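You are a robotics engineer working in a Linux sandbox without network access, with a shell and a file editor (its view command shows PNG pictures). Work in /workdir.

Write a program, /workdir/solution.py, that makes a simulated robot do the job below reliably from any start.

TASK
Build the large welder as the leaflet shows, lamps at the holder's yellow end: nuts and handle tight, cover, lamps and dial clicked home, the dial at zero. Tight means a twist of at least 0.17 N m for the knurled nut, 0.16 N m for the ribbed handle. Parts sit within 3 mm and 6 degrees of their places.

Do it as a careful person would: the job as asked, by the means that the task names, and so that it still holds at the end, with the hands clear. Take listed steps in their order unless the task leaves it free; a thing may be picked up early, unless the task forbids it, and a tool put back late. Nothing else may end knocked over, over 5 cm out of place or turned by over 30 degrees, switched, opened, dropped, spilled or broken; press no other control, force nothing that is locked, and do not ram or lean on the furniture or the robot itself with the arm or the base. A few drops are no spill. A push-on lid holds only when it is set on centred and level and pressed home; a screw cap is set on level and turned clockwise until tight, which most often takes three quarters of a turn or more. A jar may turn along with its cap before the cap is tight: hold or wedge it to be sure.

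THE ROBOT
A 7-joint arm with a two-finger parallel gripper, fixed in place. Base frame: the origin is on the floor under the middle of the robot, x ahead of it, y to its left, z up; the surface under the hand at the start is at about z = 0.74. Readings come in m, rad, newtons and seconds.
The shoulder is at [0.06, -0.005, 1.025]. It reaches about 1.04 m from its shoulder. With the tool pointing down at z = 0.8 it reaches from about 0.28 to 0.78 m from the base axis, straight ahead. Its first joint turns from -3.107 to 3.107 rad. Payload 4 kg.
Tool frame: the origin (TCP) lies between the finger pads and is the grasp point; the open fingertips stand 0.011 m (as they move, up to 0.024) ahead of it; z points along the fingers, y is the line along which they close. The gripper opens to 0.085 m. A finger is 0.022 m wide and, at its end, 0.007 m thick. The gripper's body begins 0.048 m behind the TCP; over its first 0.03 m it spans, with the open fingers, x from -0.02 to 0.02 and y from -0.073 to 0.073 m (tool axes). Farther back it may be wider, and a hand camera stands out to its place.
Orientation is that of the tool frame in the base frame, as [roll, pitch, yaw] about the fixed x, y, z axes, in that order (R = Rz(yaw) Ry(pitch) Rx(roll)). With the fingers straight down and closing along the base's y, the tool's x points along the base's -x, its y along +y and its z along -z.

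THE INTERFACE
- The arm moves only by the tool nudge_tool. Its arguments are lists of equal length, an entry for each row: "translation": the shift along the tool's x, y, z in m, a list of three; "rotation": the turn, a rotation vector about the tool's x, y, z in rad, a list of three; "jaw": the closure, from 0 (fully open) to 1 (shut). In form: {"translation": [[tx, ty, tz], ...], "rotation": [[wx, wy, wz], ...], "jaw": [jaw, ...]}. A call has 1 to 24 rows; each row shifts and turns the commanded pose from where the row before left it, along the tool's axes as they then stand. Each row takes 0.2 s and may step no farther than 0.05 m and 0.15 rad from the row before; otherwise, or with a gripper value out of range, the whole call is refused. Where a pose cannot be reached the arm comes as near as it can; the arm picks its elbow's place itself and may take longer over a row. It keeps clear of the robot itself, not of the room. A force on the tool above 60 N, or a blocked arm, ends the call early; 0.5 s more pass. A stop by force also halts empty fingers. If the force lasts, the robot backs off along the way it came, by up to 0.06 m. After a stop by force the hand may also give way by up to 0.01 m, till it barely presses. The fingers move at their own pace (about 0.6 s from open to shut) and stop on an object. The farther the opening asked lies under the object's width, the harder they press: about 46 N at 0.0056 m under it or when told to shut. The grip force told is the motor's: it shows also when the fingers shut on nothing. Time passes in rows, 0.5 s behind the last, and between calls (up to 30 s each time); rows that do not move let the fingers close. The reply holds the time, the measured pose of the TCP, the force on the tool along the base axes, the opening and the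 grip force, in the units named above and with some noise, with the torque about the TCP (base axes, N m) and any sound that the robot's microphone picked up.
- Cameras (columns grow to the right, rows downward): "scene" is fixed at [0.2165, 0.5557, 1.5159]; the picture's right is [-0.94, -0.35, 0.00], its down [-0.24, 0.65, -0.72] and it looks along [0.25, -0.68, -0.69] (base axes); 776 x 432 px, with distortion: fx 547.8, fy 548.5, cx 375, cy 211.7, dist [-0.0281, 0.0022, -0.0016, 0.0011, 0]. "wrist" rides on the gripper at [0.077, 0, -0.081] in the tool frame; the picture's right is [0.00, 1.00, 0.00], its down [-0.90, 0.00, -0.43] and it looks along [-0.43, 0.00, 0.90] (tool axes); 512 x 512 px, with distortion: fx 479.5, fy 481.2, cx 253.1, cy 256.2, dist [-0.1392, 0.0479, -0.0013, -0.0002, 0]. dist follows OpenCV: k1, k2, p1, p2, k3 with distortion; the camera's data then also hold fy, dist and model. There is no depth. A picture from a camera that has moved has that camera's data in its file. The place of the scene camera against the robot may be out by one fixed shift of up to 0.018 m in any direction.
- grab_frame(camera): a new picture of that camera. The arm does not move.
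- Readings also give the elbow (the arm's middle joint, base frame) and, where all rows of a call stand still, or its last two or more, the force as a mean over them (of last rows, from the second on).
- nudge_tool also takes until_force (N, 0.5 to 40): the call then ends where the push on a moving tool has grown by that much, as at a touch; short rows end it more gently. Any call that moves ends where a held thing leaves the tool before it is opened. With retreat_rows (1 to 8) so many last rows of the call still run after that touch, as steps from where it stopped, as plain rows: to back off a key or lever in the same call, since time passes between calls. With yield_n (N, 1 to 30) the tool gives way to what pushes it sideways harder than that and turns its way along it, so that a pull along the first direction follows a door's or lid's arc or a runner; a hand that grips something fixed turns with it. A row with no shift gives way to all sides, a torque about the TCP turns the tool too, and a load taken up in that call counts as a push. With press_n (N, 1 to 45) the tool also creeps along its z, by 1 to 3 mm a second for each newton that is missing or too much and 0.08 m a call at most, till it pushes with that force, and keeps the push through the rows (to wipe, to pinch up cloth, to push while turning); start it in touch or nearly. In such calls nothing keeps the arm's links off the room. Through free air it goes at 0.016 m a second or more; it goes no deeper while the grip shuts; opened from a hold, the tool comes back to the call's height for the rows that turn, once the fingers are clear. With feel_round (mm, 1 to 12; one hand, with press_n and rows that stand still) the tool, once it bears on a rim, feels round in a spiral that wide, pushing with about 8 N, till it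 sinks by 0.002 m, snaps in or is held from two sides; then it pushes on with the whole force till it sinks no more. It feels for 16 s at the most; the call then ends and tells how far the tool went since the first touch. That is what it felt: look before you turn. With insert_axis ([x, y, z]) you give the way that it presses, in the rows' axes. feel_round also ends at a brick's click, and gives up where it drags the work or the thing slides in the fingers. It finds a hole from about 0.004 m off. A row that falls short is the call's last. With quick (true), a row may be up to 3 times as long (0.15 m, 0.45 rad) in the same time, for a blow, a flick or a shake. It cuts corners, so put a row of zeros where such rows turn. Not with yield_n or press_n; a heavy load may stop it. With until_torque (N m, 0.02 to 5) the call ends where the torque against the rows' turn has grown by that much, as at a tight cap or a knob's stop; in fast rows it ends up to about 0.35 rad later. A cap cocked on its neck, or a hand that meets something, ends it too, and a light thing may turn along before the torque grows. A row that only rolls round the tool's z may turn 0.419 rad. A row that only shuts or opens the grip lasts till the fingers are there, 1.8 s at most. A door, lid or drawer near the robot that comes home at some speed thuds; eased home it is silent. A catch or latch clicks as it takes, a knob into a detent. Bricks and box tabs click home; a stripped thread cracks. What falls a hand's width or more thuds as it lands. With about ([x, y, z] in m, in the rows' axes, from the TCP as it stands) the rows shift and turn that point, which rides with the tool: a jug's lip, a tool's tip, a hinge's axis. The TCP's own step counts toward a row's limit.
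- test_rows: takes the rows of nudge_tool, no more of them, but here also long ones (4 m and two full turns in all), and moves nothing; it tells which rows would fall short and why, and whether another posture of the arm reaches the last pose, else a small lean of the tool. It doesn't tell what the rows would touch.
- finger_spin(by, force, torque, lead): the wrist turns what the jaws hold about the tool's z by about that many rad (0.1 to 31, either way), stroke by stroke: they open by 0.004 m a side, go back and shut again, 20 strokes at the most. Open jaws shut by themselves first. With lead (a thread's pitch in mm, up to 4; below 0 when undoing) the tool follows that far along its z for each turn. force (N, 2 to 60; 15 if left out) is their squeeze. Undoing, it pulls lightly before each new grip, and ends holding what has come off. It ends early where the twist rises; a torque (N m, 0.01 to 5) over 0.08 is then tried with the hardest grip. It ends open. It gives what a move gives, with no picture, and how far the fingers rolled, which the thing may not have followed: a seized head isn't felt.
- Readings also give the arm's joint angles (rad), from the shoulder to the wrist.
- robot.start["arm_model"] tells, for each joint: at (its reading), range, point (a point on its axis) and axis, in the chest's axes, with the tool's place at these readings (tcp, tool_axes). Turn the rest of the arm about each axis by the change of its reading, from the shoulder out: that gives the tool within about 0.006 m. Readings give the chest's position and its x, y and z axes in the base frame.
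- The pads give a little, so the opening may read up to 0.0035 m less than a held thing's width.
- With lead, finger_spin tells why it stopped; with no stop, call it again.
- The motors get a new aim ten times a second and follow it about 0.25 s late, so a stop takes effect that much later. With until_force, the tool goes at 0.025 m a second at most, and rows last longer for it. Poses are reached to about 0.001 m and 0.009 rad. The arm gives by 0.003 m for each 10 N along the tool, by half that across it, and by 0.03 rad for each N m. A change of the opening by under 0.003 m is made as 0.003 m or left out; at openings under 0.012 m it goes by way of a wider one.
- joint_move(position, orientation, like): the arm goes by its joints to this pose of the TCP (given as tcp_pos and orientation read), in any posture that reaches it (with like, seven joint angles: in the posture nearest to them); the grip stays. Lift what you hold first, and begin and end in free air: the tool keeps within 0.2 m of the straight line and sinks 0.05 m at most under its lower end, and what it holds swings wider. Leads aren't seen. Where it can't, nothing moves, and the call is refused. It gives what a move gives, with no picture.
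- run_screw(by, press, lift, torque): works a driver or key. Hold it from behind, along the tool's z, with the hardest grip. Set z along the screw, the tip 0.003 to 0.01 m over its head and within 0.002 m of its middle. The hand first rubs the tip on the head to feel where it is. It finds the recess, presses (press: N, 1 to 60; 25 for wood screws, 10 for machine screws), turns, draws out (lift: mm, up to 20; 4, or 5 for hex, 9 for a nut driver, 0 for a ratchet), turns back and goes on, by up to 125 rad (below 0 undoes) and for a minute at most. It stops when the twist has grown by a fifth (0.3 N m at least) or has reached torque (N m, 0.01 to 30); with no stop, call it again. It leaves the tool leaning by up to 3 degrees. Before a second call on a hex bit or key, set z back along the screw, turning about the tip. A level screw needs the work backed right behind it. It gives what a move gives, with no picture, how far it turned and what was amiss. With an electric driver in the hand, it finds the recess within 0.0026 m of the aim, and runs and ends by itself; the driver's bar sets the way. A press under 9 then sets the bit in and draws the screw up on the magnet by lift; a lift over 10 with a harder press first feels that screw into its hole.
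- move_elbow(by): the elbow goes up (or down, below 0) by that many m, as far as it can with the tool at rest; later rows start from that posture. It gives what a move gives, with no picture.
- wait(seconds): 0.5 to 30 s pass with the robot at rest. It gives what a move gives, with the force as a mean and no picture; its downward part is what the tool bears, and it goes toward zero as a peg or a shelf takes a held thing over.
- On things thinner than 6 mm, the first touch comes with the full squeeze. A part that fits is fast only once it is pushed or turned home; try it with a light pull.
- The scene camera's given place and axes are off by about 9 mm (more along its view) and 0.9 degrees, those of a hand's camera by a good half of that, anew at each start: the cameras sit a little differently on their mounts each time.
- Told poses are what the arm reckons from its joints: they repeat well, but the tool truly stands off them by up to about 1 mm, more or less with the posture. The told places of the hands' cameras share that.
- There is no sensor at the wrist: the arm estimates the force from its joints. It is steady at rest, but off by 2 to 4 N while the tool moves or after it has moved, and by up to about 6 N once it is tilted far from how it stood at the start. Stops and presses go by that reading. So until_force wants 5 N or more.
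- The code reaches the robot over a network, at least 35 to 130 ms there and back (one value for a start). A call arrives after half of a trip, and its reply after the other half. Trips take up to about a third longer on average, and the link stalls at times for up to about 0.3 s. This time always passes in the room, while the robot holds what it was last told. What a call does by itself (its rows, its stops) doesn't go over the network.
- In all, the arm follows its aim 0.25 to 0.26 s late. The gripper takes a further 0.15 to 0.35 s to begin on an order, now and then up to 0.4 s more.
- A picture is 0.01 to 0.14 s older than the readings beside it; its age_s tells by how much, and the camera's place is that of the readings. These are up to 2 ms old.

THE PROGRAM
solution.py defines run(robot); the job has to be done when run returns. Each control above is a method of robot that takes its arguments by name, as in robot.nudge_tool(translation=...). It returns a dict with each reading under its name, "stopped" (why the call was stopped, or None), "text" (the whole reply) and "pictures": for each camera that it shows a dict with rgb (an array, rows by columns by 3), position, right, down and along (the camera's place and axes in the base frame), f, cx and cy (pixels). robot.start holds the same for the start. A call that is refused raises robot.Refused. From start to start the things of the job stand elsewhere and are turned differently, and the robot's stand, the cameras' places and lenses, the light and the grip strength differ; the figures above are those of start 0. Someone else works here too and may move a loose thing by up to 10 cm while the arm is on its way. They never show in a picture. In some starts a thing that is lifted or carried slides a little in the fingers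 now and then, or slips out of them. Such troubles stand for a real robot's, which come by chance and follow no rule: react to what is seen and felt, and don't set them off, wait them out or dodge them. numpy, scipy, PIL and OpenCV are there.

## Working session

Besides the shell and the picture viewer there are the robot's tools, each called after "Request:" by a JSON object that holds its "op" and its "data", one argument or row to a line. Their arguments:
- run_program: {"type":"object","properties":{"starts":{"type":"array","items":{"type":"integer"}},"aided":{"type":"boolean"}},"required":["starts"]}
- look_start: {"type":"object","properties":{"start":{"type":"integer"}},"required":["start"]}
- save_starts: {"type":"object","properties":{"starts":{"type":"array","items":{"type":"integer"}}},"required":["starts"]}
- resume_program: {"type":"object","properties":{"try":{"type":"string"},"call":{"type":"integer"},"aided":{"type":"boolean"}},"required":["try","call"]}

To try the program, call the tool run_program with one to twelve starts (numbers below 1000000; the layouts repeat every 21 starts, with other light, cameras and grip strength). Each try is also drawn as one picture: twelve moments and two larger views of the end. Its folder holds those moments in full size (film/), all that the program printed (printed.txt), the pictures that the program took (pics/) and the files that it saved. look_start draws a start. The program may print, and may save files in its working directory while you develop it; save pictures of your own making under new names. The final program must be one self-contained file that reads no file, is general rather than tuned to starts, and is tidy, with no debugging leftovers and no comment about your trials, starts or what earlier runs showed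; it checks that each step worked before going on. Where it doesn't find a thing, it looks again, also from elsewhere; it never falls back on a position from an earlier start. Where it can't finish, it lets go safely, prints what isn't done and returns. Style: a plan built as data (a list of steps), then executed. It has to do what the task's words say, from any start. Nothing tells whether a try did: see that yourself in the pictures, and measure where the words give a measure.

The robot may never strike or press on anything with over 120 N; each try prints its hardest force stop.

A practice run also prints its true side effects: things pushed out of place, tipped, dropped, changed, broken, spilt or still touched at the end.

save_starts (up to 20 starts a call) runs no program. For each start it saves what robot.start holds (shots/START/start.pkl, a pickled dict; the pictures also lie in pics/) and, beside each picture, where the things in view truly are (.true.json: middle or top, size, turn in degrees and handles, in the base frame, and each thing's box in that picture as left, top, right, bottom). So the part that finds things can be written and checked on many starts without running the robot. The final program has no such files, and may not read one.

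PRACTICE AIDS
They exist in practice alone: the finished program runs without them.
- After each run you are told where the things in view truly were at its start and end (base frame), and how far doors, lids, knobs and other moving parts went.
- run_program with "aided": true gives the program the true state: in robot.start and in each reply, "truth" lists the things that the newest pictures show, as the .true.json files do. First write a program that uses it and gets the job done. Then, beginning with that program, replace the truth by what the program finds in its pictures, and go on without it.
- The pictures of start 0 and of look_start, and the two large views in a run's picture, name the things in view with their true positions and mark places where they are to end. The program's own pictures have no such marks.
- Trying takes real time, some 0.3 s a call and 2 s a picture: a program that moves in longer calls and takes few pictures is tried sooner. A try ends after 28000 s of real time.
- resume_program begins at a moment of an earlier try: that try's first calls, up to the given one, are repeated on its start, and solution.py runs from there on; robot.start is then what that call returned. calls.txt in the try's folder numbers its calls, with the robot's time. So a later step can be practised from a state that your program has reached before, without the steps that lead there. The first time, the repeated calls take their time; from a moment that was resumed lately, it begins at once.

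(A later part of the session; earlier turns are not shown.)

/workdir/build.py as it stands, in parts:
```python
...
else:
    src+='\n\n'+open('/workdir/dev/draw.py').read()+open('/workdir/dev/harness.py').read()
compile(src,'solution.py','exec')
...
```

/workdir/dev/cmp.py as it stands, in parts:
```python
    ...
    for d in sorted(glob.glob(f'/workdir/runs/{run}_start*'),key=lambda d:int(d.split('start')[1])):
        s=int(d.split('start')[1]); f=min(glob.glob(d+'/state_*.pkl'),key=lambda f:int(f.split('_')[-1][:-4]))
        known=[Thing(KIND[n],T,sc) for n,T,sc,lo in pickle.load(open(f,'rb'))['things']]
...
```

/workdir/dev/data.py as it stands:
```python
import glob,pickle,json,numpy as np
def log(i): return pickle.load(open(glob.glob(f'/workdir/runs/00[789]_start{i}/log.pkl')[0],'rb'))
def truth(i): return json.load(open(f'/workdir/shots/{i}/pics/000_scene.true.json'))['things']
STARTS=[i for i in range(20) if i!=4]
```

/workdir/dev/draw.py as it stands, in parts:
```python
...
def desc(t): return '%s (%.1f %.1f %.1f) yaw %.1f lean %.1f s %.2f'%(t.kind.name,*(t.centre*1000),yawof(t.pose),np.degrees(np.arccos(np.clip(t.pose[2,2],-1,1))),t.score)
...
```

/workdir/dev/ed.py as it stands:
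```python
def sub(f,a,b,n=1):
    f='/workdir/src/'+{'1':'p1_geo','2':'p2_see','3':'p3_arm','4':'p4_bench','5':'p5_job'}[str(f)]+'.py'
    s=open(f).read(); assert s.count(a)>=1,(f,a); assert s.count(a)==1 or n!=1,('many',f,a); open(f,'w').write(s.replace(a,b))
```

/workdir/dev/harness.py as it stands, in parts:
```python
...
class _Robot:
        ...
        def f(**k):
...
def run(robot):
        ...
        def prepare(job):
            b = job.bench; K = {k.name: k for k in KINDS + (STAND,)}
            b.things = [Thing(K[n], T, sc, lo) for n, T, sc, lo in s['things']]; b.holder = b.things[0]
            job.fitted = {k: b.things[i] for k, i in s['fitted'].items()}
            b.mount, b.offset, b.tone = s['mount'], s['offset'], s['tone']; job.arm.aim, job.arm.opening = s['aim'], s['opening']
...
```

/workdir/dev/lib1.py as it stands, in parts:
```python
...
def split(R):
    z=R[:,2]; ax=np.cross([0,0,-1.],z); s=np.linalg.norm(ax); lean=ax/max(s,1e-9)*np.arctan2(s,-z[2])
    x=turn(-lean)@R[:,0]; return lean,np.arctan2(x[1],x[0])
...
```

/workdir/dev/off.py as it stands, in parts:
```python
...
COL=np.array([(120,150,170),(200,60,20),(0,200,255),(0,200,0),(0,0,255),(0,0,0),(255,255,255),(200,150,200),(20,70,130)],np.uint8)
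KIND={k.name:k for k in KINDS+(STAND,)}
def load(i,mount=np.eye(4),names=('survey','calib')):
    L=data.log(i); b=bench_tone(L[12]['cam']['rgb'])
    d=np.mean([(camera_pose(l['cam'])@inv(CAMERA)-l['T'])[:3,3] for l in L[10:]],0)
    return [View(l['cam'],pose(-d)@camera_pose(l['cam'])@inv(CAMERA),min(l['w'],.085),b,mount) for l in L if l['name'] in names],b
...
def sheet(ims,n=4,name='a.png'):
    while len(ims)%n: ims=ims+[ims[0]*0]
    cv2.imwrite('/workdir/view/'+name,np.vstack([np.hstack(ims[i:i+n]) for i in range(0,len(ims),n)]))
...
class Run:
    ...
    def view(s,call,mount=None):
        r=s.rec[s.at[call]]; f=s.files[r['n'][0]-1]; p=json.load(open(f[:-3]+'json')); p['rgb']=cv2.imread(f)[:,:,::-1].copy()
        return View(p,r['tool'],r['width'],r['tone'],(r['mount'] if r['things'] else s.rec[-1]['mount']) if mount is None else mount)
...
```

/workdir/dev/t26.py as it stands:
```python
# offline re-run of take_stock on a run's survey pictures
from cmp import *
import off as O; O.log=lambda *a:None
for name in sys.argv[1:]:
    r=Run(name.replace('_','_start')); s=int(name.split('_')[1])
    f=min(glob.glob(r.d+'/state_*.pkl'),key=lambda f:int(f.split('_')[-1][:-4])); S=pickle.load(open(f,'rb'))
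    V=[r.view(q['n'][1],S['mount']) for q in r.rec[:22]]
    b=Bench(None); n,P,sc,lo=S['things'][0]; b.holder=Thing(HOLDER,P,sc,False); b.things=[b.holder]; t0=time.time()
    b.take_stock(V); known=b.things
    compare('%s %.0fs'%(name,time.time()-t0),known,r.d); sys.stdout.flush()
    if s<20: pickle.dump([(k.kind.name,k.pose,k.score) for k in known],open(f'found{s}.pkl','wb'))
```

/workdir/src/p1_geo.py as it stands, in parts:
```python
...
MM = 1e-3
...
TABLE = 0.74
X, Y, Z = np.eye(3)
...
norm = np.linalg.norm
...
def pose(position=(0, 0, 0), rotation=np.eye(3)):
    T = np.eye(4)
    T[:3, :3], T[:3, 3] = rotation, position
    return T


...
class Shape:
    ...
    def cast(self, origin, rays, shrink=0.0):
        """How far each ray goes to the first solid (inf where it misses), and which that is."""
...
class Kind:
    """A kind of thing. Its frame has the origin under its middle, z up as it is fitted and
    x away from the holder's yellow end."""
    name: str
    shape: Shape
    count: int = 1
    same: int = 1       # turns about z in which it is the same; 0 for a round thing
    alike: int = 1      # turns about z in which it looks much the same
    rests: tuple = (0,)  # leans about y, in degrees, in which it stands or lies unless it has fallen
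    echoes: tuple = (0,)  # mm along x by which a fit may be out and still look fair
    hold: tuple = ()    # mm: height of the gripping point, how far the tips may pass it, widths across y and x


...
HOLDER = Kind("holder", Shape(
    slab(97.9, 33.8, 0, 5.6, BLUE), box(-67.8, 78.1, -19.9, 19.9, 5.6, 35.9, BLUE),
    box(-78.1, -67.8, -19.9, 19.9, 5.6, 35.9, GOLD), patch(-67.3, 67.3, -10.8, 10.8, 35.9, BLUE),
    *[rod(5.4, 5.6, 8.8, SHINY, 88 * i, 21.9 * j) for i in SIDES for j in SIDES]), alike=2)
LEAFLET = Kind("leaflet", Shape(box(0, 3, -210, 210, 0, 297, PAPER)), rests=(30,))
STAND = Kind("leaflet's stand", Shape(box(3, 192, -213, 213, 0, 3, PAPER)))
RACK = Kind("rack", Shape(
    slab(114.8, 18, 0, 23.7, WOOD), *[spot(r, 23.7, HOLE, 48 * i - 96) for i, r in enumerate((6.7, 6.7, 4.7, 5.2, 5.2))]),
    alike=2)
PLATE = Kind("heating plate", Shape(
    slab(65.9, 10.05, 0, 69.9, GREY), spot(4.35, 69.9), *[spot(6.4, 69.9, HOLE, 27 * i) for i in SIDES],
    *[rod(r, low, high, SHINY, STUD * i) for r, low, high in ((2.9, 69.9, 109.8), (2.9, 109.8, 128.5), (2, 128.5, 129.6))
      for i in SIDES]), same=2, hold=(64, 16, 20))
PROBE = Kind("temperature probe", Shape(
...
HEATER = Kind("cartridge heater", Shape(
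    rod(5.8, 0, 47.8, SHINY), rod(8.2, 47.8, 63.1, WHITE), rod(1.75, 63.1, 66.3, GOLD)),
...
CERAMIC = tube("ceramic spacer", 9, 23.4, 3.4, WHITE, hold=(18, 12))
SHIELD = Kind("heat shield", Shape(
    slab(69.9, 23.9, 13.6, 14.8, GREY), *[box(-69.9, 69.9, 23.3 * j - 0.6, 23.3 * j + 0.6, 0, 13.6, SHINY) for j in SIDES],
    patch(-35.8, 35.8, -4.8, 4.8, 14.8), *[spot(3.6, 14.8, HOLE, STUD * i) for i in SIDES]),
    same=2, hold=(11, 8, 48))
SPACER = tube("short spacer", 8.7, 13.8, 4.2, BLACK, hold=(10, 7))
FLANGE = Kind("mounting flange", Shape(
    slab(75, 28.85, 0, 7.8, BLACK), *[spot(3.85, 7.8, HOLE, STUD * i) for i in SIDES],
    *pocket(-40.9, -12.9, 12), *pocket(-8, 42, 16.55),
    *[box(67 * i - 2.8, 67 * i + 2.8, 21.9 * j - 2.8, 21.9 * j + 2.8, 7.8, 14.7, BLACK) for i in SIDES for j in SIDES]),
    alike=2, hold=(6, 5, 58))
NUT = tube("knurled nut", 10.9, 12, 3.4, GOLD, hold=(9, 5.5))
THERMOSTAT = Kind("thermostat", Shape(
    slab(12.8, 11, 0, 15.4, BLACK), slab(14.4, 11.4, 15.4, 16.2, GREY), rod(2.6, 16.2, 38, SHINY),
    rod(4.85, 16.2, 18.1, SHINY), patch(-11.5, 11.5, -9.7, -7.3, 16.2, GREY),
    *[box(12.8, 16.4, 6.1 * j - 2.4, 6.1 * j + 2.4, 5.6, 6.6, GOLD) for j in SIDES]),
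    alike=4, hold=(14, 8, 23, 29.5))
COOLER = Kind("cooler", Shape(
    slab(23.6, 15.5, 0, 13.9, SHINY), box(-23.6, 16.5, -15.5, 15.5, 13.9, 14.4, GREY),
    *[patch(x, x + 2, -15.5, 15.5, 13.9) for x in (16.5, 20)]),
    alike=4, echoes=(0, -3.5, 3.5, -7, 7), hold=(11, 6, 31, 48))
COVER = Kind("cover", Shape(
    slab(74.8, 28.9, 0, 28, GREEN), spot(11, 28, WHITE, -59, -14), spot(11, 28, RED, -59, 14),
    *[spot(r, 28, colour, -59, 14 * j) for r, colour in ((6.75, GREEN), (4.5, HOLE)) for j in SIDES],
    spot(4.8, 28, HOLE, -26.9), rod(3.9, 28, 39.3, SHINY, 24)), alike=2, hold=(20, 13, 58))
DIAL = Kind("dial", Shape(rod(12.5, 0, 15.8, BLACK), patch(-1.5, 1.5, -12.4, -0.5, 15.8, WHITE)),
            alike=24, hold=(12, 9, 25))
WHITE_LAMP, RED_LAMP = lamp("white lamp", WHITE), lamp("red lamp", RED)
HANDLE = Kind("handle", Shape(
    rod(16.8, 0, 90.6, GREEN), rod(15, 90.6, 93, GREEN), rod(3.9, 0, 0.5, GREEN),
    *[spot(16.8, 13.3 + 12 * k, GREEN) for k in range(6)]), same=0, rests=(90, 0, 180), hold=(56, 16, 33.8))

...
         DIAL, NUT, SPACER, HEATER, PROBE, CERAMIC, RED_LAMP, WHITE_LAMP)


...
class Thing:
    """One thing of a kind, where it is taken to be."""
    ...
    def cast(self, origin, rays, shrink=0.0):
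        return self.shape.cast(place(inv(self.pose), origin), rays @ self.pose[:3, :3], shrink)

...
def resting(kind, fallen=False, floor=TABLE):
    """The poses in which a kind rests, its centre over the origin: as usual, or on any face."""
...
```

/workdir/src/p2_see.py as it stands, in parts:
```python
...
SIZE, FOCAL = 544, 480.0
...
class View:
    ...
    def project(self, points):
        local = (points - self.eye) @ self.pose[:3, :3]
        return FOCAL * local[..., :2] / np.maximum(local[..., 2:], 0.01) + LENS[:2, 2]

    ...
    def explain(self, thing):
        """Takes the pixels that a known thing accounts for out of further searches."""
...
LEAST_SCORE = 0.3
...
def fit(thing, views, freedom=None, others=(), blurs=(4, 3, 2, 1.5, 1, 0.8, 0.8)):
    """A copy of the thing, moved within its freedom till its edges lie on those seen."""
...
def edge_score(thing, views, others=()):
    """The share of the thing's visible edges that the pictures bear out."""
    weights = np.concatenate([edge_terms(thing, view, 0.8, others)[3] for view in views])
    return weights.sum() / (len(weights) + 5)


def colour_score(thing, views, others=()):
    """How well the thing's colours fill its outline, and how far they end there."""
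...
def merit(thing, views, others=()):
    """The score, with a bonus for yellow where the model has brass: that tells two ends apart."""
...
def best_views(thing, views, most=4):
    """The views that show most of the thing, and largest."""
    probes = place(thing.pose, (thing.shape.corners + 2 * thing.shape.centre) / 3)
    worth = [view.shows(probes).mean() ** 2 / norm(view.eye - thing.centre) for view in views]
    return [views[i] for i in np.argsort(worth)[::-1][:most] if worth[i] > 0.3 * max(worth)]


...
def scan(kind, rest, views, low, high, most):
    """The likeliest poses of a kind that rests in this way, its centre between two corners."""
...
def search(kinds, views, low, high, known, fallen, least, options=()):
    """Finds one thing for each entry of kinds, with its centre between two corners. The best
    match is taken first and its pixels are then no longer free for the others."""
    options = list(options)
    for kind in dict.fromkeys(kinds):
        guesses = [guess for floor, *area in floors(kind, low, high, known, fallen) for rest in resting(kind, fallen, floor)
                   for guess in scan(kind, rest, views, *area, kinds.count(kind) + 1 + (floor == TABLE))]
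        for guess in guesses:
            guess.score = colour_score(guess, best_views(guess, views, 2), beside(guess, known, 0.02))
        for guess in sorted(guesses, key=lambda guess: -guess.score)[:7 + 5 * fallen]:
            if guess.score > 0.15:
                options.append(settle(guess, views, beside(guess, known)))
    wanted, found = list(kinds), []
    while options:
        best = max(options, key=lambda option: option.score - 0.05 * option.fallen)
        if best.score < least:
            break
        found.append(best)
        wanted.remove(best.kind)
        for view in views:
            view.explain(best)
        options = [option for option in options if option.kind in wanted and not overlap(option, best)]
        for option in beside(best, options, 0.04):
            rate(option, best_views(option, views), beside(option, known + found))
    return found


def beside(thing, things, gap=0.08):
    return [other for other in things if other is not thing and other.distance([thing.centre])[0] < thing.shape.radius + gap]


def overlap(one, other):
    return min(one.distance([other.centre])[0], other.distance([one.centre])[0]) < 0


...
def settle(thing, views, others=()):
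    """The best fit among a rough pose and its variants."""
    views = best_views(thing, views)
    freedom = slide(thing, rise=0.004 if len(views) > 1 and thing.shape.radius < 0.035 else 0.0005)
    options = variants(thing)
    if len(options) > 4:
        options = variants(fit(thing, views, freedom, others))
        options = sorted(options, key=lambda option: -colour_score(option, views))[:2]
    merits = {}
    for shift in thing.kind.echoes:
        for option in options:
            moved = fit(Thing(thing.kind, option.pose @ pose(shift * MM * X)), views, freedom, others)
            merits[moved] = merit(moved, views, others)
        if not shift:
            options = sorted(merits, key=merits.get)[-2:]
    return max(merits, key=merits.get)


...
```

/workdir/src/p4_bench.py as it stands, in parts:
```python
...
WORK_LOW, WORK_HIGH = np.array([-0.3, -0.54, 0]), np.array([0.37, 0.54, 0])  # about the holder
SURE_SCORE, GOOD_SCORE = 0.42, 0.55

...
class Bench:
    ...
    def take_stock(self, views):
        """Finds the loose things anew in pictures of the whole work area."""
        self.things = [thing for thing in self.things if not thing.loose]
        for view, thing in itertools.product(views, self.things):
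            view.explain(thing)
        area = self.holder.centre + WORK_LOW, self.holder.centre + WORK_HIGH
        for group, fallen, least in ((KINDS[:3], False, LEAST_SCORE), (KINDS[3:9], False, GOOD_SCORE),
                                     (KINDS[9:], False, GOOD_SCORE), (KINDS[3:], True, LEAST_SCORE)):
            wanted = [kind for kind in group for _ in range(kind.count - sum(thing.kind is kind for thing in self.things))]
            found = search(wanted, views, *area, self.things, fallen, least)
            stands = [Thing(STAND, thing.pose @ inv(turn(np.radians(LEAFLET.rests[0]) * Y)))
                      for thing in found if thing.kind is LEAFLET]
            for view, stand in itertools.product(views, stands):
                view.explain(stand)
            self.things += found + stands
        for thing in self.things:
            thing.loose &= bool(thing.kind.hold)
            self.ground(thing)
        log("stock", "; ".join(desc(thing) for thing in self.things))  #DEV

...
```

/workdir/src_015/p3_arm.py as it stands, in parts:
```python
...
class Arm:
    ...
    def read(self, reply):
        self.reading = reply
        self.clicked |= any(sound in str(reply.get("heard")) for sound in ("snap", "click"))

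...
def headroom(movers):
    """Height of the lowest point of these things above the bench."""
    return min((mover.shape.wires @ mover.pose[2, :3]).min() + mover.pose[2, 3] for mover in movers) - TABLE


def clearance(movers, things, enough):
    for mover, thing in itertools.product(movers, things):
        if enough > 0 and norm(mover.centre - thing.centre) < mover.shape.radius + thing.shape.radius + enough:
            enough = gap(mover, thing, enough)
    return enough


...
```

View /workdir/view/a.png

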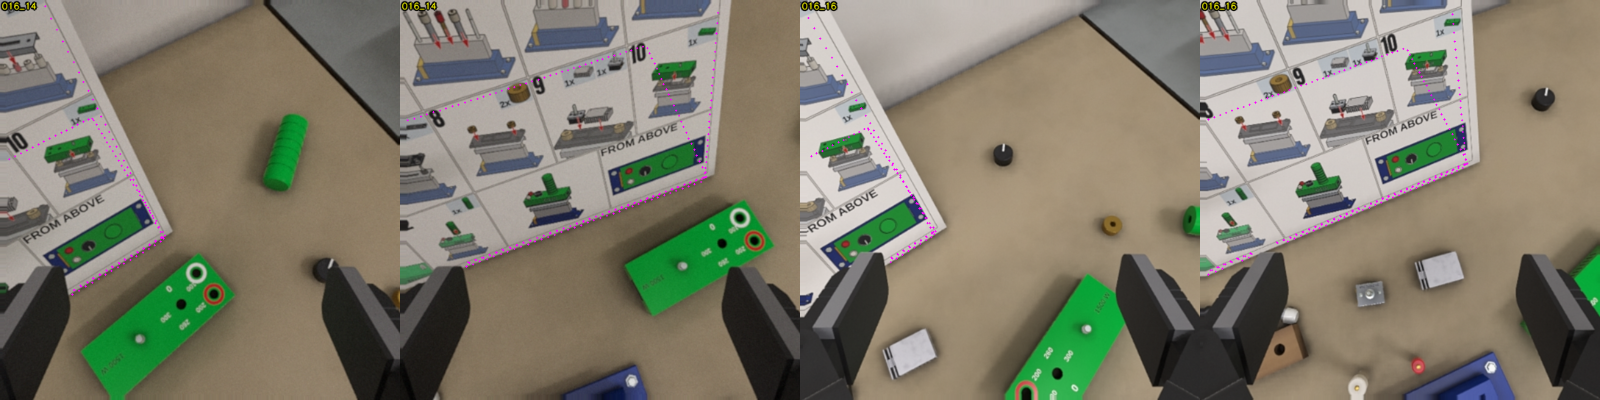

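```bash
cd /workdir/dev; export OMP_NUM_THREADS=1 OPENBLAS_NUM_THREADS=1; python3 - <<'E'
from ed import sub
sub(1,"    echoes: tuple = (0,)  # mm along x by which a fit may be out and still look fair\n","    echoes: tuple = ()  # shifts (mm) by which a fit may be out and still look fair\n")
sub(1,"echoes=(0, -3.5, 3.5, -7, 7)","echoes=tuple(3.5 * k * X for k in (-2, -1, 1, 2))")
sub(1,"0, 297, PAPER)), rests=(30,))","0, 297, PAPER)), rests=(30,),\n               echoes=tuple(5 * k * Y for k in range(-6, 7)))")
sub(2,'''    merits = {}
    for shift in thing.kind.echoes:
        for option in options:
            moved = fit(Thing(thing.kind, option.pose @ pose(shift * MM * X)), views, freedom, others)
            merits[moved] = merit(moved, views, others)
        if not shift:
            options = sorted(merits, key=merits.get)[-2:]
    return max(merits, key=merits.get)''','''    worth = partial(merit, views=views, others=others)
    options = sorted((fit(option, views, freedom, others) for option in options), key=worth)[-2:]
    echoes = [fit(Thing(thing.kind, option.pose @ pose(shift * MM)), views, freedom, others)
              for option in options for shift in thing.kind.echoes]
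    return max(options + echoes, key=worth) if echoes else options[-1]''')
sub(2,"kinds.count(kind) + 1 + (floor == TABLE))]","kinds.count(kind) + 1 + (floor == TABLE) * (1 + 6 * fallen))]")
sub(2,"[:7 + 5 * fallen]","[:8 + 8 * fallen]")
sub(2,"key=lambda option: option.score - 0.05 * option.fallen)","key=lambda option: option.score - 0.08 * (option.fallen + floats(option, known)))")
sub(2,'''def overlap(one''','''def floats(thing, others):
    return headroom([thing]) > 0.004 and clearance([thing], others, 0.003) >= 0.003


def overlap(one''')
sub(4,'''        for group, fallen, least in ((KINDS[:3], False, LEAST_SCORE), (KINDS[3:9], False, GOOD_SCORE),
                                     (KINDS[9:], False, GOOD_SCORE), (KINDS[3:], True, LEAST_SCORE)):
''','''        rounds = [(group, False, GOOD_SCORE) for group in GROUPS] + [(sum(GROUPS[1:], ()), True, LEAST_SCORE)]
        for group, fallen, least in rounds:
''')
sub(4,"SURE_SCORE, GOOD_SCORE = 0.42, 0.55","SURE_SCORE, GOOD_SCORE = 0.42, 0.5")
sub(1,'''KINDS = (HOLDER, LEAFLET, RACK, COVER, PLATE, FLANGE, SHIELD, HANDLE, COOLER, THERMOSTAT,
         DIAL, NUT, SPACER, HEATER, PROBE, CERAMIC, RED_LAMP, WHITE_LAMP)
''','''# The order of looking for things: a small one could be taken for a piece of a larger one.
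GROUPS = ((LEAFLET, RACK), (COVER, PLATE, FLANGE, SHIELD, HANDLE), (COOLER, THERMOSTAT, HEATER, PROBE),
          (DIAL, NUT, SPACER, CERAMIC, RED_LAMP, WHITE_LAMP))
''')
s=open('off.py').read().replace("KIND={k.name","KINDS=(HOLDER,)+sum(GROUPS,())\nKIND={k.name"); open('off.py','w').write(s)
s=open('harness.py').read().replace("for k in KINDS + (STAND,)}","for k in sum(GROUPS, (HOLDER, STAND))}"); open('harness.py','w').write(s)
E
cat > allsurvey.sh <<'E'
export OMP_NUM_THREADS=1 OPENBLAS_NUM_THREADS=1
(timeout 570 python3 t26.py 016_1 016_2 016_9 016_13 016_5 016_6 016_10 015_0 015_3 015_4 $1 > o1.txt 2>&1 &  timeout 570 python3 t26.py 016_14 016_15 016_16 016_17 016_12 017_18 017_19 013_7 015_8 015_11 $2 > o2.txt 2>&1; wait); cat o1.txt o2.txt | cut -c1-170
E
bash allsurvey.sh
```

```text
016_1 30s MISS [] short s 0.35
     short spacer [ 640. -198.  747.] -46.0 0 -> red lamp (643.9 -193.2 761.5) yaw -61.9 lean 90.0 s 0.58
016_2 22s MISS [] 
016_9 27s MISS [] 
016_13 21s MISS [] 
     ceramic spacer [646. 159. 752.] -80.0 0 -> ceramic spacer (646.6 159.4 758.1) yaw 0.0 lean 0.0 s 0.64
016_5 27s MISS [] 
016_6 23s MISS [] 
016_10 20s MISS [] 
015_0 23s MISS [] 
     red panel lamp [762.  23. 748.] -90.0 90 -> red lamp (758.5 22.7 758.7) yaw 91.7 lean 90.0 s 0.56
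015_3 30s MISS [] 
015_4 22s MISS [] 
016_14 19s MISS [] tempera 0.52 cartrid 0.51
016_15 26s MISS [] red lam 0.50
     ceramic spacer [790. 165. 752.] 65.0 0 -> ceramic spacer (787.2 165.8 751.7) yaw 0.0 lean 0.0 s 0.74
016_16 23s MISS [] ceramic 0.52
016_17 23s MISS [] 
016_12 16s MISS [] 
017_18 26s MISS [] 
017_19 20s MISS [] 
013_7 21s MISS [] 
015_8 22s MISS [] 
015_11 25s MISS [] ceramic 0.46
```

```bash
cd /workdir/dev; export OMP_NUM_THREADS=1 OPENBLAS_NUM_THREADS=1; python3 - <<'E'
from ed import sub
sub(2,"    return headroom([thing]) > 0.004 and clearance([thing], others, 0.003) >= 0.003\n","    return headroom([thing]) > 0.004 and all(other.cast(thing.centre, -Z[None])[0][0] == np.inf for other in others)\n")
E
cat > t34.py <<'E'
from cmp import *
r=Run('016_start1'); f=min(glob.glob(r.d+'/state_*.pkl'),key=lambda f:int(f.split('_')[-1][:-4])); S=pickle.load(open(f,'rb'))
V=[r.view(q['n'][1],S['mount']) for q in r.rec[:22]]; T=[Thing(KIND[n],P,sc) for n,P,sc in pickle.load(open('found1.pkl','rb')) if sc>.4]
sp=Thing(SPACER,pose((.640,-.198,.74))); B=best_views(sp,V)
for v in V:
    for t in T: v.explain(t)
o=beside(sp,T); print([desc(x) for x in o])
print(colour_score(sp,B,o),edge_score(sp,B,o),desc(settle(sp,V,o)))
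print([desc(g) for g in scan(SPACER,resting(SPACER)[0],V,sp.centre-.05,sp.centre+.05,3)])
ims=[]
for v in B:
    cx,cy=v.project(sp.centre); k=150/(.03*FOCAL/norm(sp.centre-v.eye)); M=np.array([[k,0,150-k*cx],[0,k,150-k*cy]])
    L=COL[v.labels].copy(); L[~v.free]=(255,255,0); ims.append(cv2.warpAffine(L,M,(300,300),flags=cv2.INTER_NEAREST))
sheet(ims,4)
E
python3 t34.py | cut -c1-300
```

```text
['holder (549.9 -240.7 758.3) yaw -90.2 lean 0.0 s 0.85', 'rack (675.2 -40.8 755.0) yaw -90.2 lean 0.0 s 0.83', 'cartridge heater (643.7 -262.7 773.1) yaw 0.0 lean 0.0 s 0.72', 'thermostat (712.1 -230.8 759.0) yaw -27.2 lean 0.0 s 0.59', 'white lamp (675.2 -137.0 766.8) yaw 0.0 lean 0.0 s 0.78', 're
0.7369787891287014 0.6080499022721889 short spacer (641.2 -199.2 746.6) yaw 0.0 lean 0.0 s 0.71
['short spacer (640.0 -200.0 746.9) yaw 0.0 lean 0.0 s 0.69', 'short spacer (638.0 -206.0 746.9) yaw 0.0 lean 0.0 s 0.59', 'short spacer (634.0 -198.0 746.9) yaw 0.0 lean 0.0 s 0.58']
```

View /workdir/view/a.png

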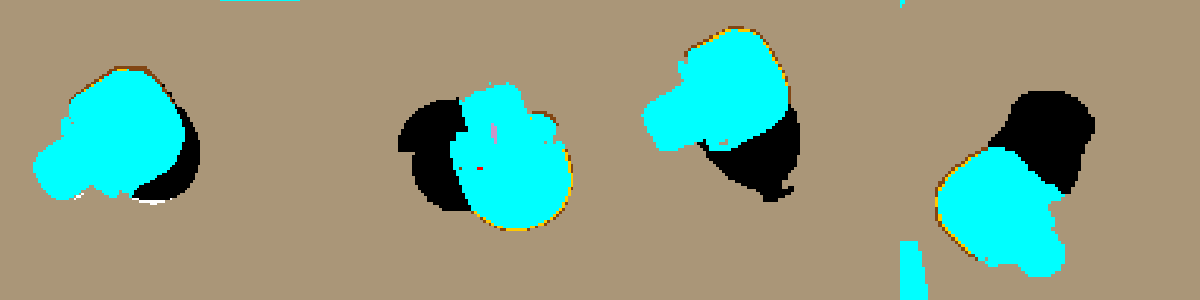

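```bash
cd /workdir && wc -l src/*.py dev/*.py && cat src/p1_geo.py
```

```text
   351 src/p1_geo.py
   414 src/p2_see.py
   326 src/p3_arm.py
   215 src/p4_bench.py
   371 src/p5_job.py
    16 dev/at.py
    75 dev/ba.py
    36 dev/calib0.py
    26 dev/cmp.py
     4 dev/data.py
    22 dev/dims.py
    18 dev/draw.py
    16 dev/e1.py
    30 dev/e2.py
    46 dev/e3.py
    33 dev/e4.py
    26 dev/e5.py
    25 dev/e6.py
    16 dev/e9.py
     3 dev/ed.py
    52 dev/harness.py
    57 dev/lib0.py
    60 dev/lib1.py
    17 dev/m1.py
    35 dev/m2.py
    19 dev/m3.py
    78 dev/meas.py
    35 dev/off.py
    12 dev/rel.py
    25 dev/s.py
    69 dev/sim.py
    11 dev/t1.py
     9 dev/t10.py
    17 dev/t11.py
    16 dev/t12.py
    13 dev/t2.py
    16 dev/t20.py
    17 dev/t21.py
    11 dev/t22.py
     9 dev/t23.py
    14 dev/t24.py
    27 dev/t25.py
    11 dev/t26.py
     9 dev/t27.py
    12 dev/t28.py
    36 dev/t3.py
     7 dev/t30.py
    29 dev/t31.py
    15 dev/t32.py
    16 dev/t33.py
    14 dev/t34.py
    23 dev/t4.py
    18 dev/t5.py
    16 dev/t6.py
    36 dev/t7.py
    29 dev/t8.py
    11 dev/t9.py
    19 dev/v.py
  2989 total
"""Builds the large pipe welder as its leaflet shows.

Every part is a small model of boxes and rods. The hand camera is calibrated against the
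holder and the fingers, the parts are found and measured by fitting their models to its
pictures, and PLAN is then carried out step by step, each step being checked.
"""
import itertools
from dataclasses import dataclass
from functools import cached_property, lru_cache, partial

import cv2
import numpy as np
from scipy.optimize import least_squares
from scipy.spatial.transform import Rotation

MM = 1e-3
PI = np.pi
TABLE = 0.74
X, Y, Z = np.eye(3)
inv = np.linalg.inv
norm = np.linalg.norm


# ---------------------------------------------------------------- poses

def pose(position=(0, 0, 0), rotation=np.eye(3)):
    T = np.eye(4)
    T[:3, :3], T[:3, 3] = rotation, position
    return T


def turn(vector):
    return pose(rotation=cv2.Rodrigues(np.array(vector, float))[0])


def rotvec(T):
    return Rotation.from_matrix(T[:3, :3]).as_rotvec()


def place(T, points):
    return np.asarray(points) @ T[:3, :3].T + T[:3, 3]


def twisted(T, twist, centre):
    """T shifted by twist[:3] and turned about centre by twist[3:]."""
    return pose(centre + twist[:3]) @ turn(twist[3:]) @ pose(-centre) @ T


def apart(A, B):
    """Distance and angle between two poses."""
    return norm(A[:3, 3] - B[:3, 3]), norm(rotvec(inv(A) @ B))


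def wrap(angle):
    return (angle + PI) % (2 * PI) - PI


def heading(vector):
    return np.arctan2(vector[1], vector[0])


def outward(angle):
    return np.array([np.cos(angle), np.sin(angle), 0.0])


def spread(low, high, step):
    """Middles of the equal pieces, none longer than step, that fill an interval."""
    count = max(1, int(np.ceil((high - low) / step)))
    return low + (np.arange(count) + 0.5) * (high - low) / count


def grid(*axes):
    return np.stack(np.meshgrid(*axes, indexing="ij"), -1).reshape(-1, len(axes))


# ---------------------------------------------------------------- shapes

(BENCH, BLUE, GOLD, GREEN, RED, BLACK, WHITE, GREY, WOOD, SHINY, HOLE, PAPER) = range(12)


def box(x0, x1, y0, y1, z0, z1, colour):
    return x0, x1, y0, y1, z0, z1, False, colour


def slab(x, y, z0, z1, colour):
    return box(-x, x, -y, y, z0, z1, colour)


def rod(radius, z0, z1, colour, x=0.0, y=0.0):
    return x - radius, x + radius, y - radius, y + radius, z0, z1, True, colour


def spot(radius, z, colour=HOLE, x=0.0, y=0.0):
    """A hole or a round mark in a top face."""
    return rod(radius, z - 0.5, z, colour, x, y)


def patch(x0, x1, y0, y1, z, colour=HOLE):
    """A slot or a straight mark in a top face."""
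    return box(x0, x1, y0, y1, z - 0.5, z, colour)


def pocket(x0, x1, y):
    """The walls round a pocket of the flange."""
    w, z = 1.5, (7.8, 11.5, BLACK)
    return (box(x0 - w, x0, -y - w, y + w, *z), box(x1, x1 + w, -y - w, y + w, *z),
            box(x0 - w, x1 + w, y, y + w, *z), box(x0 - w, x1 + w, -y - w, -y, *z))


class Shape:
    """Boxes and upright rods, given in mm. Where faces coincide, the later solid shows."""

    def __init__(self, *solids):
        table = np.array(solids, float)
        self.low, self.high = table[:, 0:6:2] * MM, table[:, 1:6:2] * MM
        self.middle, self.half = (self.high + self.low) / 2, (self.high - self.low) / 2
        self.round, self.colour = table[:, 6] > 0, table[:, 7].astype(int)
        self.corners = grid(*zip(self.low.min(0), self.high.max(0)))
        self.centre = self.corners.mean(0)
        self.radius = norm(self.corners[0] - self.centre)
        self.spacing = np.clip(self.radius / 20, 1.0 * MM, 8 * MM)

    @cached_property
    def rims(self):
        """Points on the edges that don't depend on the point of view, with their tangents."""
        return [np.vstack(column) for column in zip(*self._rims())]

    def _rims(self):
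        for middle, half, is_round in zip(self.middle, self.half, self.round):
            if is_round:
                angles = spread(0, 2 * PI, min(0.5, self.spacing / half[0]))
                ring = np.c_[np.cos(angles), np.sin(angles), 0 * angles]
                for side in (-1, 1):
                    yield middle + (ring + side * Z) * half, np.cross(Z, ring)
                continue
            for axis in np.flatnonzero(half > 1.2 * MM):
                steps = [[-h, h] for h in half]
                steps[axis] = spread(0.8 * MM - half[axis], half[axis] - 0.8 * MM, self.spacing)
                points = middle + grid(*steps)
                yield points, np.tile(np.eye(3)[axis], (len(points), 1))

    @cached_property
    def wires(self):
        """Points that cage the shape, close enough together for finding collisions."""
        points = [np.zeros((0, 3))]
        for middle, half, is_round in zip(self.middle, self.half, self.round):
            lines = [np.linspace(-h, h, 2 + int(h / max(2 * MM, self.radius / 40))) for h in half]
            if is_round:
                ring = np.array([outward(a) for a in spread(0, 2 * PI, 0.53)]) * half
                points += [middle + ring + z * Z for z in lines[2]]
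                continue
            for axis in range(3):
                points.append(middle + grid(*(lines[k] if k == axis else (-half[k], half[k]) for k in range(3))))
        return np.vstack(points)

    def edges(self, eye):
        """Points on the edges and outlines as seen from eye, with their tangents."""
        points, tangents = [self.rims[0]], [self.rims[1]]
        for index in np.flatnonzero(self.round & (self.half[:, 2] > 1.2 * MM)):
            middle, (radius, _, reach) = self.middle[index], self.half[index]
            sight = (eye - middle)[:2]
            if norm(sight) > 1.5 * radius:
                heights = spread(0.8 * MM - reach, reach - 0.8 * MM, self.spacing)
                for side in (-1, 1):
                    angle = heading(sight) + side * np.arccos(radius / norm(sight))
                    points.append(middle + radius * outward(angle) + np.outer(heights, Z))
                    tangents.append(np.tile(Z, (len(heights), 1)))
        return np.vstack(points), np.vstack(tangents)

    def cast(self, origin, rays, shrink=0.0):
        """How far each ray goes to the first solid (inf where it misses), and which that is."""
        half = np.maximum(self.half - shrink, 1e-6)
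        start = ((origin[..., None, :] - self.middle) / half).T.astype(np.float32)
        start = start.reshape(3, len(half), -1)
        way = (rays[:, None, :] / half).T.astype(np.float32) + np.float32(1e-9)
        centre, width = -start / way, abs(1 / way)
        if self.round.any():
            (sx, sy), (wx, wy) = start[:2, self.round], way[:2, self.round]
            square = wx * wx + wy * wy
            centre[:2, self.round] = -(sx * wx + sy * wy) / square
            width[:2, self.round] = np.sqrt(np.maximum(square - (sx * wy - sy * wx) ** 2, 0)) / square
        enter, leave = (centre - width).max(0), (centre + width).min(0)
        enter = np.where((enter < leave) & (leave > 0), enter, np.inf)
        enter *= 1 - 2e-5 * np.arange(len(half), dtype=np.float32)[:, None]
        return enter.min(0), enter.argmin(0)

    def distance(self, points):
        """Distance of points from the shape (below zero inside)."""
        offset = abs(points[:, None, :] - self.middle)
        offset[:, self.round, 0] = norm(offset[:, self.round, :2], axis=2)
        offset[:, self.round, 1] = 0
        offset -= self.half
        return (norm(np.maximum(offset, 0), axis=2) + np.minimum(offset.max(2), 0)).min(1)


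SIDES = (-1, 1)
STUD = 56.0


@dataclass(eq=False)
class Kind:
    """A kind of thing. Its frame has the origin under its middle, z up as it is fitted and
    x away from the holder's yellow end."""
    name: str
    shape: Shape
    count: int = 1
    same: int = 1       # turns about z in which it is the same; 0 for a round thing
    alike: int = 1      # turns about z in which it looks much the same
    rests: tuple = (0,)  # leans about y, in degrees, in which it stands or lies unless it has fallen
    echoes: tuple = ()  # shifts (mm) by which a fit may be out and still look fair
    hold: tuple = ()    # mm: height of the gripping point, how far the tips may pass it, widths across y and x


def lamp(name, colour):
    return Kind(name, Shape(rod(4.15, 0, 9.1, BLACK), rod(7.8, 9.1, 11.9, SHINY), rod(7.6, 9.1, 22.7, colour),
                            rod(5, 22.7, 24, colour)), same=0, rests=(90, 0, 180), hold=(18, 6, 15.6))


def tube(name, radius, height, bore, colour, hold):
    return Kind(name, Shape(rod(radius, 0, height, colour), spot(bore, height, SHINY)),
                count=2, same=0, hold=(*hold, 2 * radius))


HOLDER = Kind("holder", Shape(
    slab(97.9, 33.8, 0, 5.6, BLUE), box(-67.8, 78.1, -19.9, 19.9, 5.6, 35.9, BLUE),
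    box(-78.1, -67.8, -19.9, 19.9, 5.6, 35.9, GOLD), patch(-67.3, 67.3, -10.8, 10.8, 35.9, BLUE),
    *[rod(5.4, 5.6, 8.8, SHINY, 88 * i, 21.9 * j) for i in SIDES for j in SIDES]), alike=2)
LEAFLET = Kind("leaflet", Shape(box(0, 3, -210, 210, 0, 297, PAPER)), rests=(30,),
               echoes=tuple(5 * k * Y for k in range(-6, 7)))
STAND = Kind("leaflet's stand", Shape(box(3, 192, -213, 213, 0, 3, PAPER)))
RACK = Kind("rack", Shape(
    slab(114.8, 18, 0, 23.7, WOOD), *[spot(r, 23.7, HOLE, 48 * i - 96) for i, r in enumerate((6.7, 6.7, 4.7, 5.2, 5.2))]),
    alike=2)
PLATE = Kind("heating plate", Shape(
    slab(65.9, 10.05, 0, 69.9, GREY), spot(4.35, 69.9), *[spot(6.4, 69.9, HOLE, 27 * i) for i in SIDES],
    *[rod(r, low, high, SHINY, STUD * i) for r, low, high in ((2.9, 69.9, 109.8), (2.9, 109.8, 128.5), (2, 128.5, 129.6))
      for i in SIDES]), same=2, hold=(64, 16, 20))
PROBE = Kind("temperature probe", Shape(
    rod(3.7, 0, 31.8, GOLD), rod(6, 31.8, 47, RED), rod(1.8, 47, 50.2, GOLD)), same=0, hold=(42, 8, 12.2))
HEATER = Kind("cartridge heater", Shape(
    rod(5.8, 0, 47.8, SHINY), rod(8.2, 47.8, 63.1, WHITE), rod(1.75, 63.1, 66.3, GOLD)),
    count=2, same=0, hold=(58, 8, 16.4))
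CERAMIC = tube("ceramic spacer", 9, 23.4, 3.4, WHITE, hold=(18, 12))
SHIELD = Kind("heat shield", Shape(
    slab(69.9, 23.9, 13.6, 14.8, GREY), *[box(-69.9, 69.9, 23.3 * j - 0.6, 23.3 * j + 0.6, 0, 13.6, SHINY) for j in SIDES],
    patch(-35.8, 35.8, -4.8, 4.8, 14.8), *[spot(3.6, 14.8, HOLE, STUD * i) for i in SIDES]),
    same=2, hold=(11, 8, 48))
SPACER = tube("short spacer", 8.7, 13.8, 4.2, BLACK, hold=(10, 7))
FLANGE = Kind("mounting flange", Shape(
    slab(75, 28.85, 0, 7.8, BLACK), *[spot(3.85, 7.8, HOLE, STUD * i) for i in SIDES],
    *pocket(-40.9, -12.9, 12), *pocket(-8, 42, 16.55),
    *[box(67 * i - 2.8, 67 * i + 2.8, 21.9 * j - 2.8, 21.9 * j + 2.8, 7.8, 14.7, BLACK) for i in SIDES for j in SIDES]),
    alike=2, hold=(6, 5, 58))
NUT = tube("knurled nut", 10.9, 12, 3.4, GOLD, hold=(9, 5.5))
THERMOSTAT = Kind("thermostat", Shape(
    slab(12.8, 11, 0, 15.4, BLACK), slab(14.4, 11.4, 15.4, 16.2, GREY), rod(2.6, 16.2, 38, SHINY),
    rod(4.85, 16.2, 18.1, SHINY), patch(-11.5, 11.5, -9.7, -7.3, 16.2, GREY),
    *[box(12.8, 16.4, 6.1 * j - 2.4, 6.1 * j + 2.4, 5.6, 6.6, GOLD) for j in SIDES]),
    alike=4, hold=(14, 8, 23, 29.5))
COOLER = Kind("cooler", Shape(
    slab(23.6, 15.5, 0, 13.9, SHINY), box(-23.6, 16.5, -15.5, 15.5, 13.9, 14.4, GREY),
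    *[patch(x, x + 2, -15.5, 15.5, 13.9) for x in (16.5, 20)]),
    alike=4, echoes=tuple(3.5 * k * X for k in (-2, -1, 1, 2)), hold=(11, 6, 31, 48))
COVER = Kind("cover", Shape(
    slab(74.8, 28.9, 0, 28, GREEN), spot(11, 28, WHITE, -59, -14), spot(11, 28, RED, -59, 14),
    *[spot(r, 28, colour, -59, 14 * j) for r, colour in ((6.75, GREEN), (4.5, HOLE)) for j in SIDES],
    spot(4.8, 28, HOLE, -26.9), rod(3.9, 28, 39.3, SHINY, 24)), alike=2, hold=(20, 13, 58))
DIAL = Kind("dial", Shape(rod(12.5, 0, 15.8, BLACK), patch(-1.5, 1.5, -12.4, -0.5, 15.8, WHITE)),
            alike=24, hold=(12, 9, 25))
WHITE_LAMP, RED_LAMP = lamp("white lamp", WHITE), lamp("red lamp", RED)
HANDLE = Kind("handle", Shape(
    rod(16.8, 0, 90.6, GREEN), rod(15, 90.6, 93, GREEN), rod(3.9, 0, 0.5, GREEN),
    *[spot(16.8, 13.3 + 12 * k, GREEN) for k in range(6)]), same=0, rests=(90, 0, 180), hold=(56, 16, 33.8))

# The order of looking for things: a small one could be taken for a piece of a larger one.
GROUPS = ((LEAFLET, RACK), (COVER, PLATE, FLANGE, SHIELD, HANDLE), (COOLER, THERMOSTAT, HEATER, PROBE),
          (DIAL, NUT, SPACER, CERAMIC, RED_LAMP, WHITE_LAMP))


@dataclass(eq=False)
class Thing:
    """One thing of a kind, where it is taken to be."""
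    kind: Kind
    pose: np.ndarray
    score: float = 0.0
    loose: bool = True

    @property
    def shape(self):
        return self.kind.shape

    @property
    def centre(self):
        return place(self.pose, self.shape.centre)

    @property
    def fallen(self):
        return all(abs(np.arccos(np.clip(self.pose[2, 2], -1, 1)) - np.radians(lean)) > 0.12 for lean in self.kind.rests)

    def cast(self, origin, rays, shrink=0.0):
        return self.shape.cast(place(inv(self.pose), origin), rays @ self.pose[:3, :3], shrink)

    def distance(self, points):
        return self.shape.distance(place(inv(self.pose), points))


def resting(kind, fallen=False, floor=TABLE):
    """The poses in which a kind rests, its centre over the origin: as usual, or on any face."""
    attitudes = [turn(np.radians(lean) * Y) for lean in kind.rests]
    if fallen:
        sides = [turn(PI / 2 * Y) @ turn(PI / 2 * k * Z) for k in range(4 // (kind.same or 4))]
        attitudes = [np.eye(4), turn(PI * Y), *sides]
    return [pose(place(T, kind.shape.centre) * [-1, -1, 0] + (floor - place(T, kind.shape.corners)[:, 2].min()) * Z) @ T
            for T in attitudes]


def gap(one, other, enough):
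    """The distance between two things, or enough where they are farther apart than that."""
    for a, b in ((one, other), (other, one)):
        if a.distance([b.centre])[0] > b.shape.radius + enough:
            return enough
    for a, b in ((one, other), (other, one)):
        points = place(inv(a.pose) @ b.pose, b.shape.wires)
        points = points[((points > a.shape.corners[0] - enough) & (points < a.shape.corners[-1] + enough)).all(1)]
        if len(points):
            enough = min(enough, a.shape.distance(points).min())
    return enough


def tip_ahead(width):
    """How far the fingertips stand ahead of the TCP at this opening."""
    return np.sqrt(0.05685 ** 2 - (width / 2 - 0.0053) ** 2) - 0.0323


# Boxes of a finger: x, y outward from its gripping face, z from its tip.
PADS = (-10.4, 11, 1.7, 6.85, -37, -2.9), (-10.4, 0, 0, 1.7, -37, -4.5), (-6, 6, 0, 1.7, -12, 0)
SHADE = (-12, 12, -0.7, 8, -39, 0.7), (-9, 9, 7, 17, -40, -6), (-15, 15, 3, 60, -62, -36)
BULK = ((-11, 11, 0, 7, -38, -3), (-9.7, 9.7, 0, 7, -4, -1.2), (-7.5, 7.5, 0, 7, -2, 0),
        (-8, 8, 7, 15, -38, -6), (-14, 14, 3, 24, -50, -30), (-20, 20, 3, 38, -70, -44))
PALM = Kind("palm", Shape(slab(20, 73, -85, -48, BLACK), rod(46, -150, -78, BLACK),
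                          box(35, 100, -47, 47, -140, -70, BLACK), box(-63, -40, -28, 28, -125, -88, BLACK)))
WRIST = Kind("wrist", Shape(rod(48, -350, -150, WHITE)))


@lru_cache(200)
def jaws(width, boxes):
    """Both fingers in the tool frame."""
    tip, inner = tip_ahead(width) / MM, width / 2 / MM
    return Kind("fingers", Shape(*[
        box(x0, x1, *sorted((side * (inner + y0), side * (inner + y1))), tip + z0, tip + z1, BLACK)
        for x0, x1, y0, y1, z0, z1 in boxes for side in SIDES]))
```

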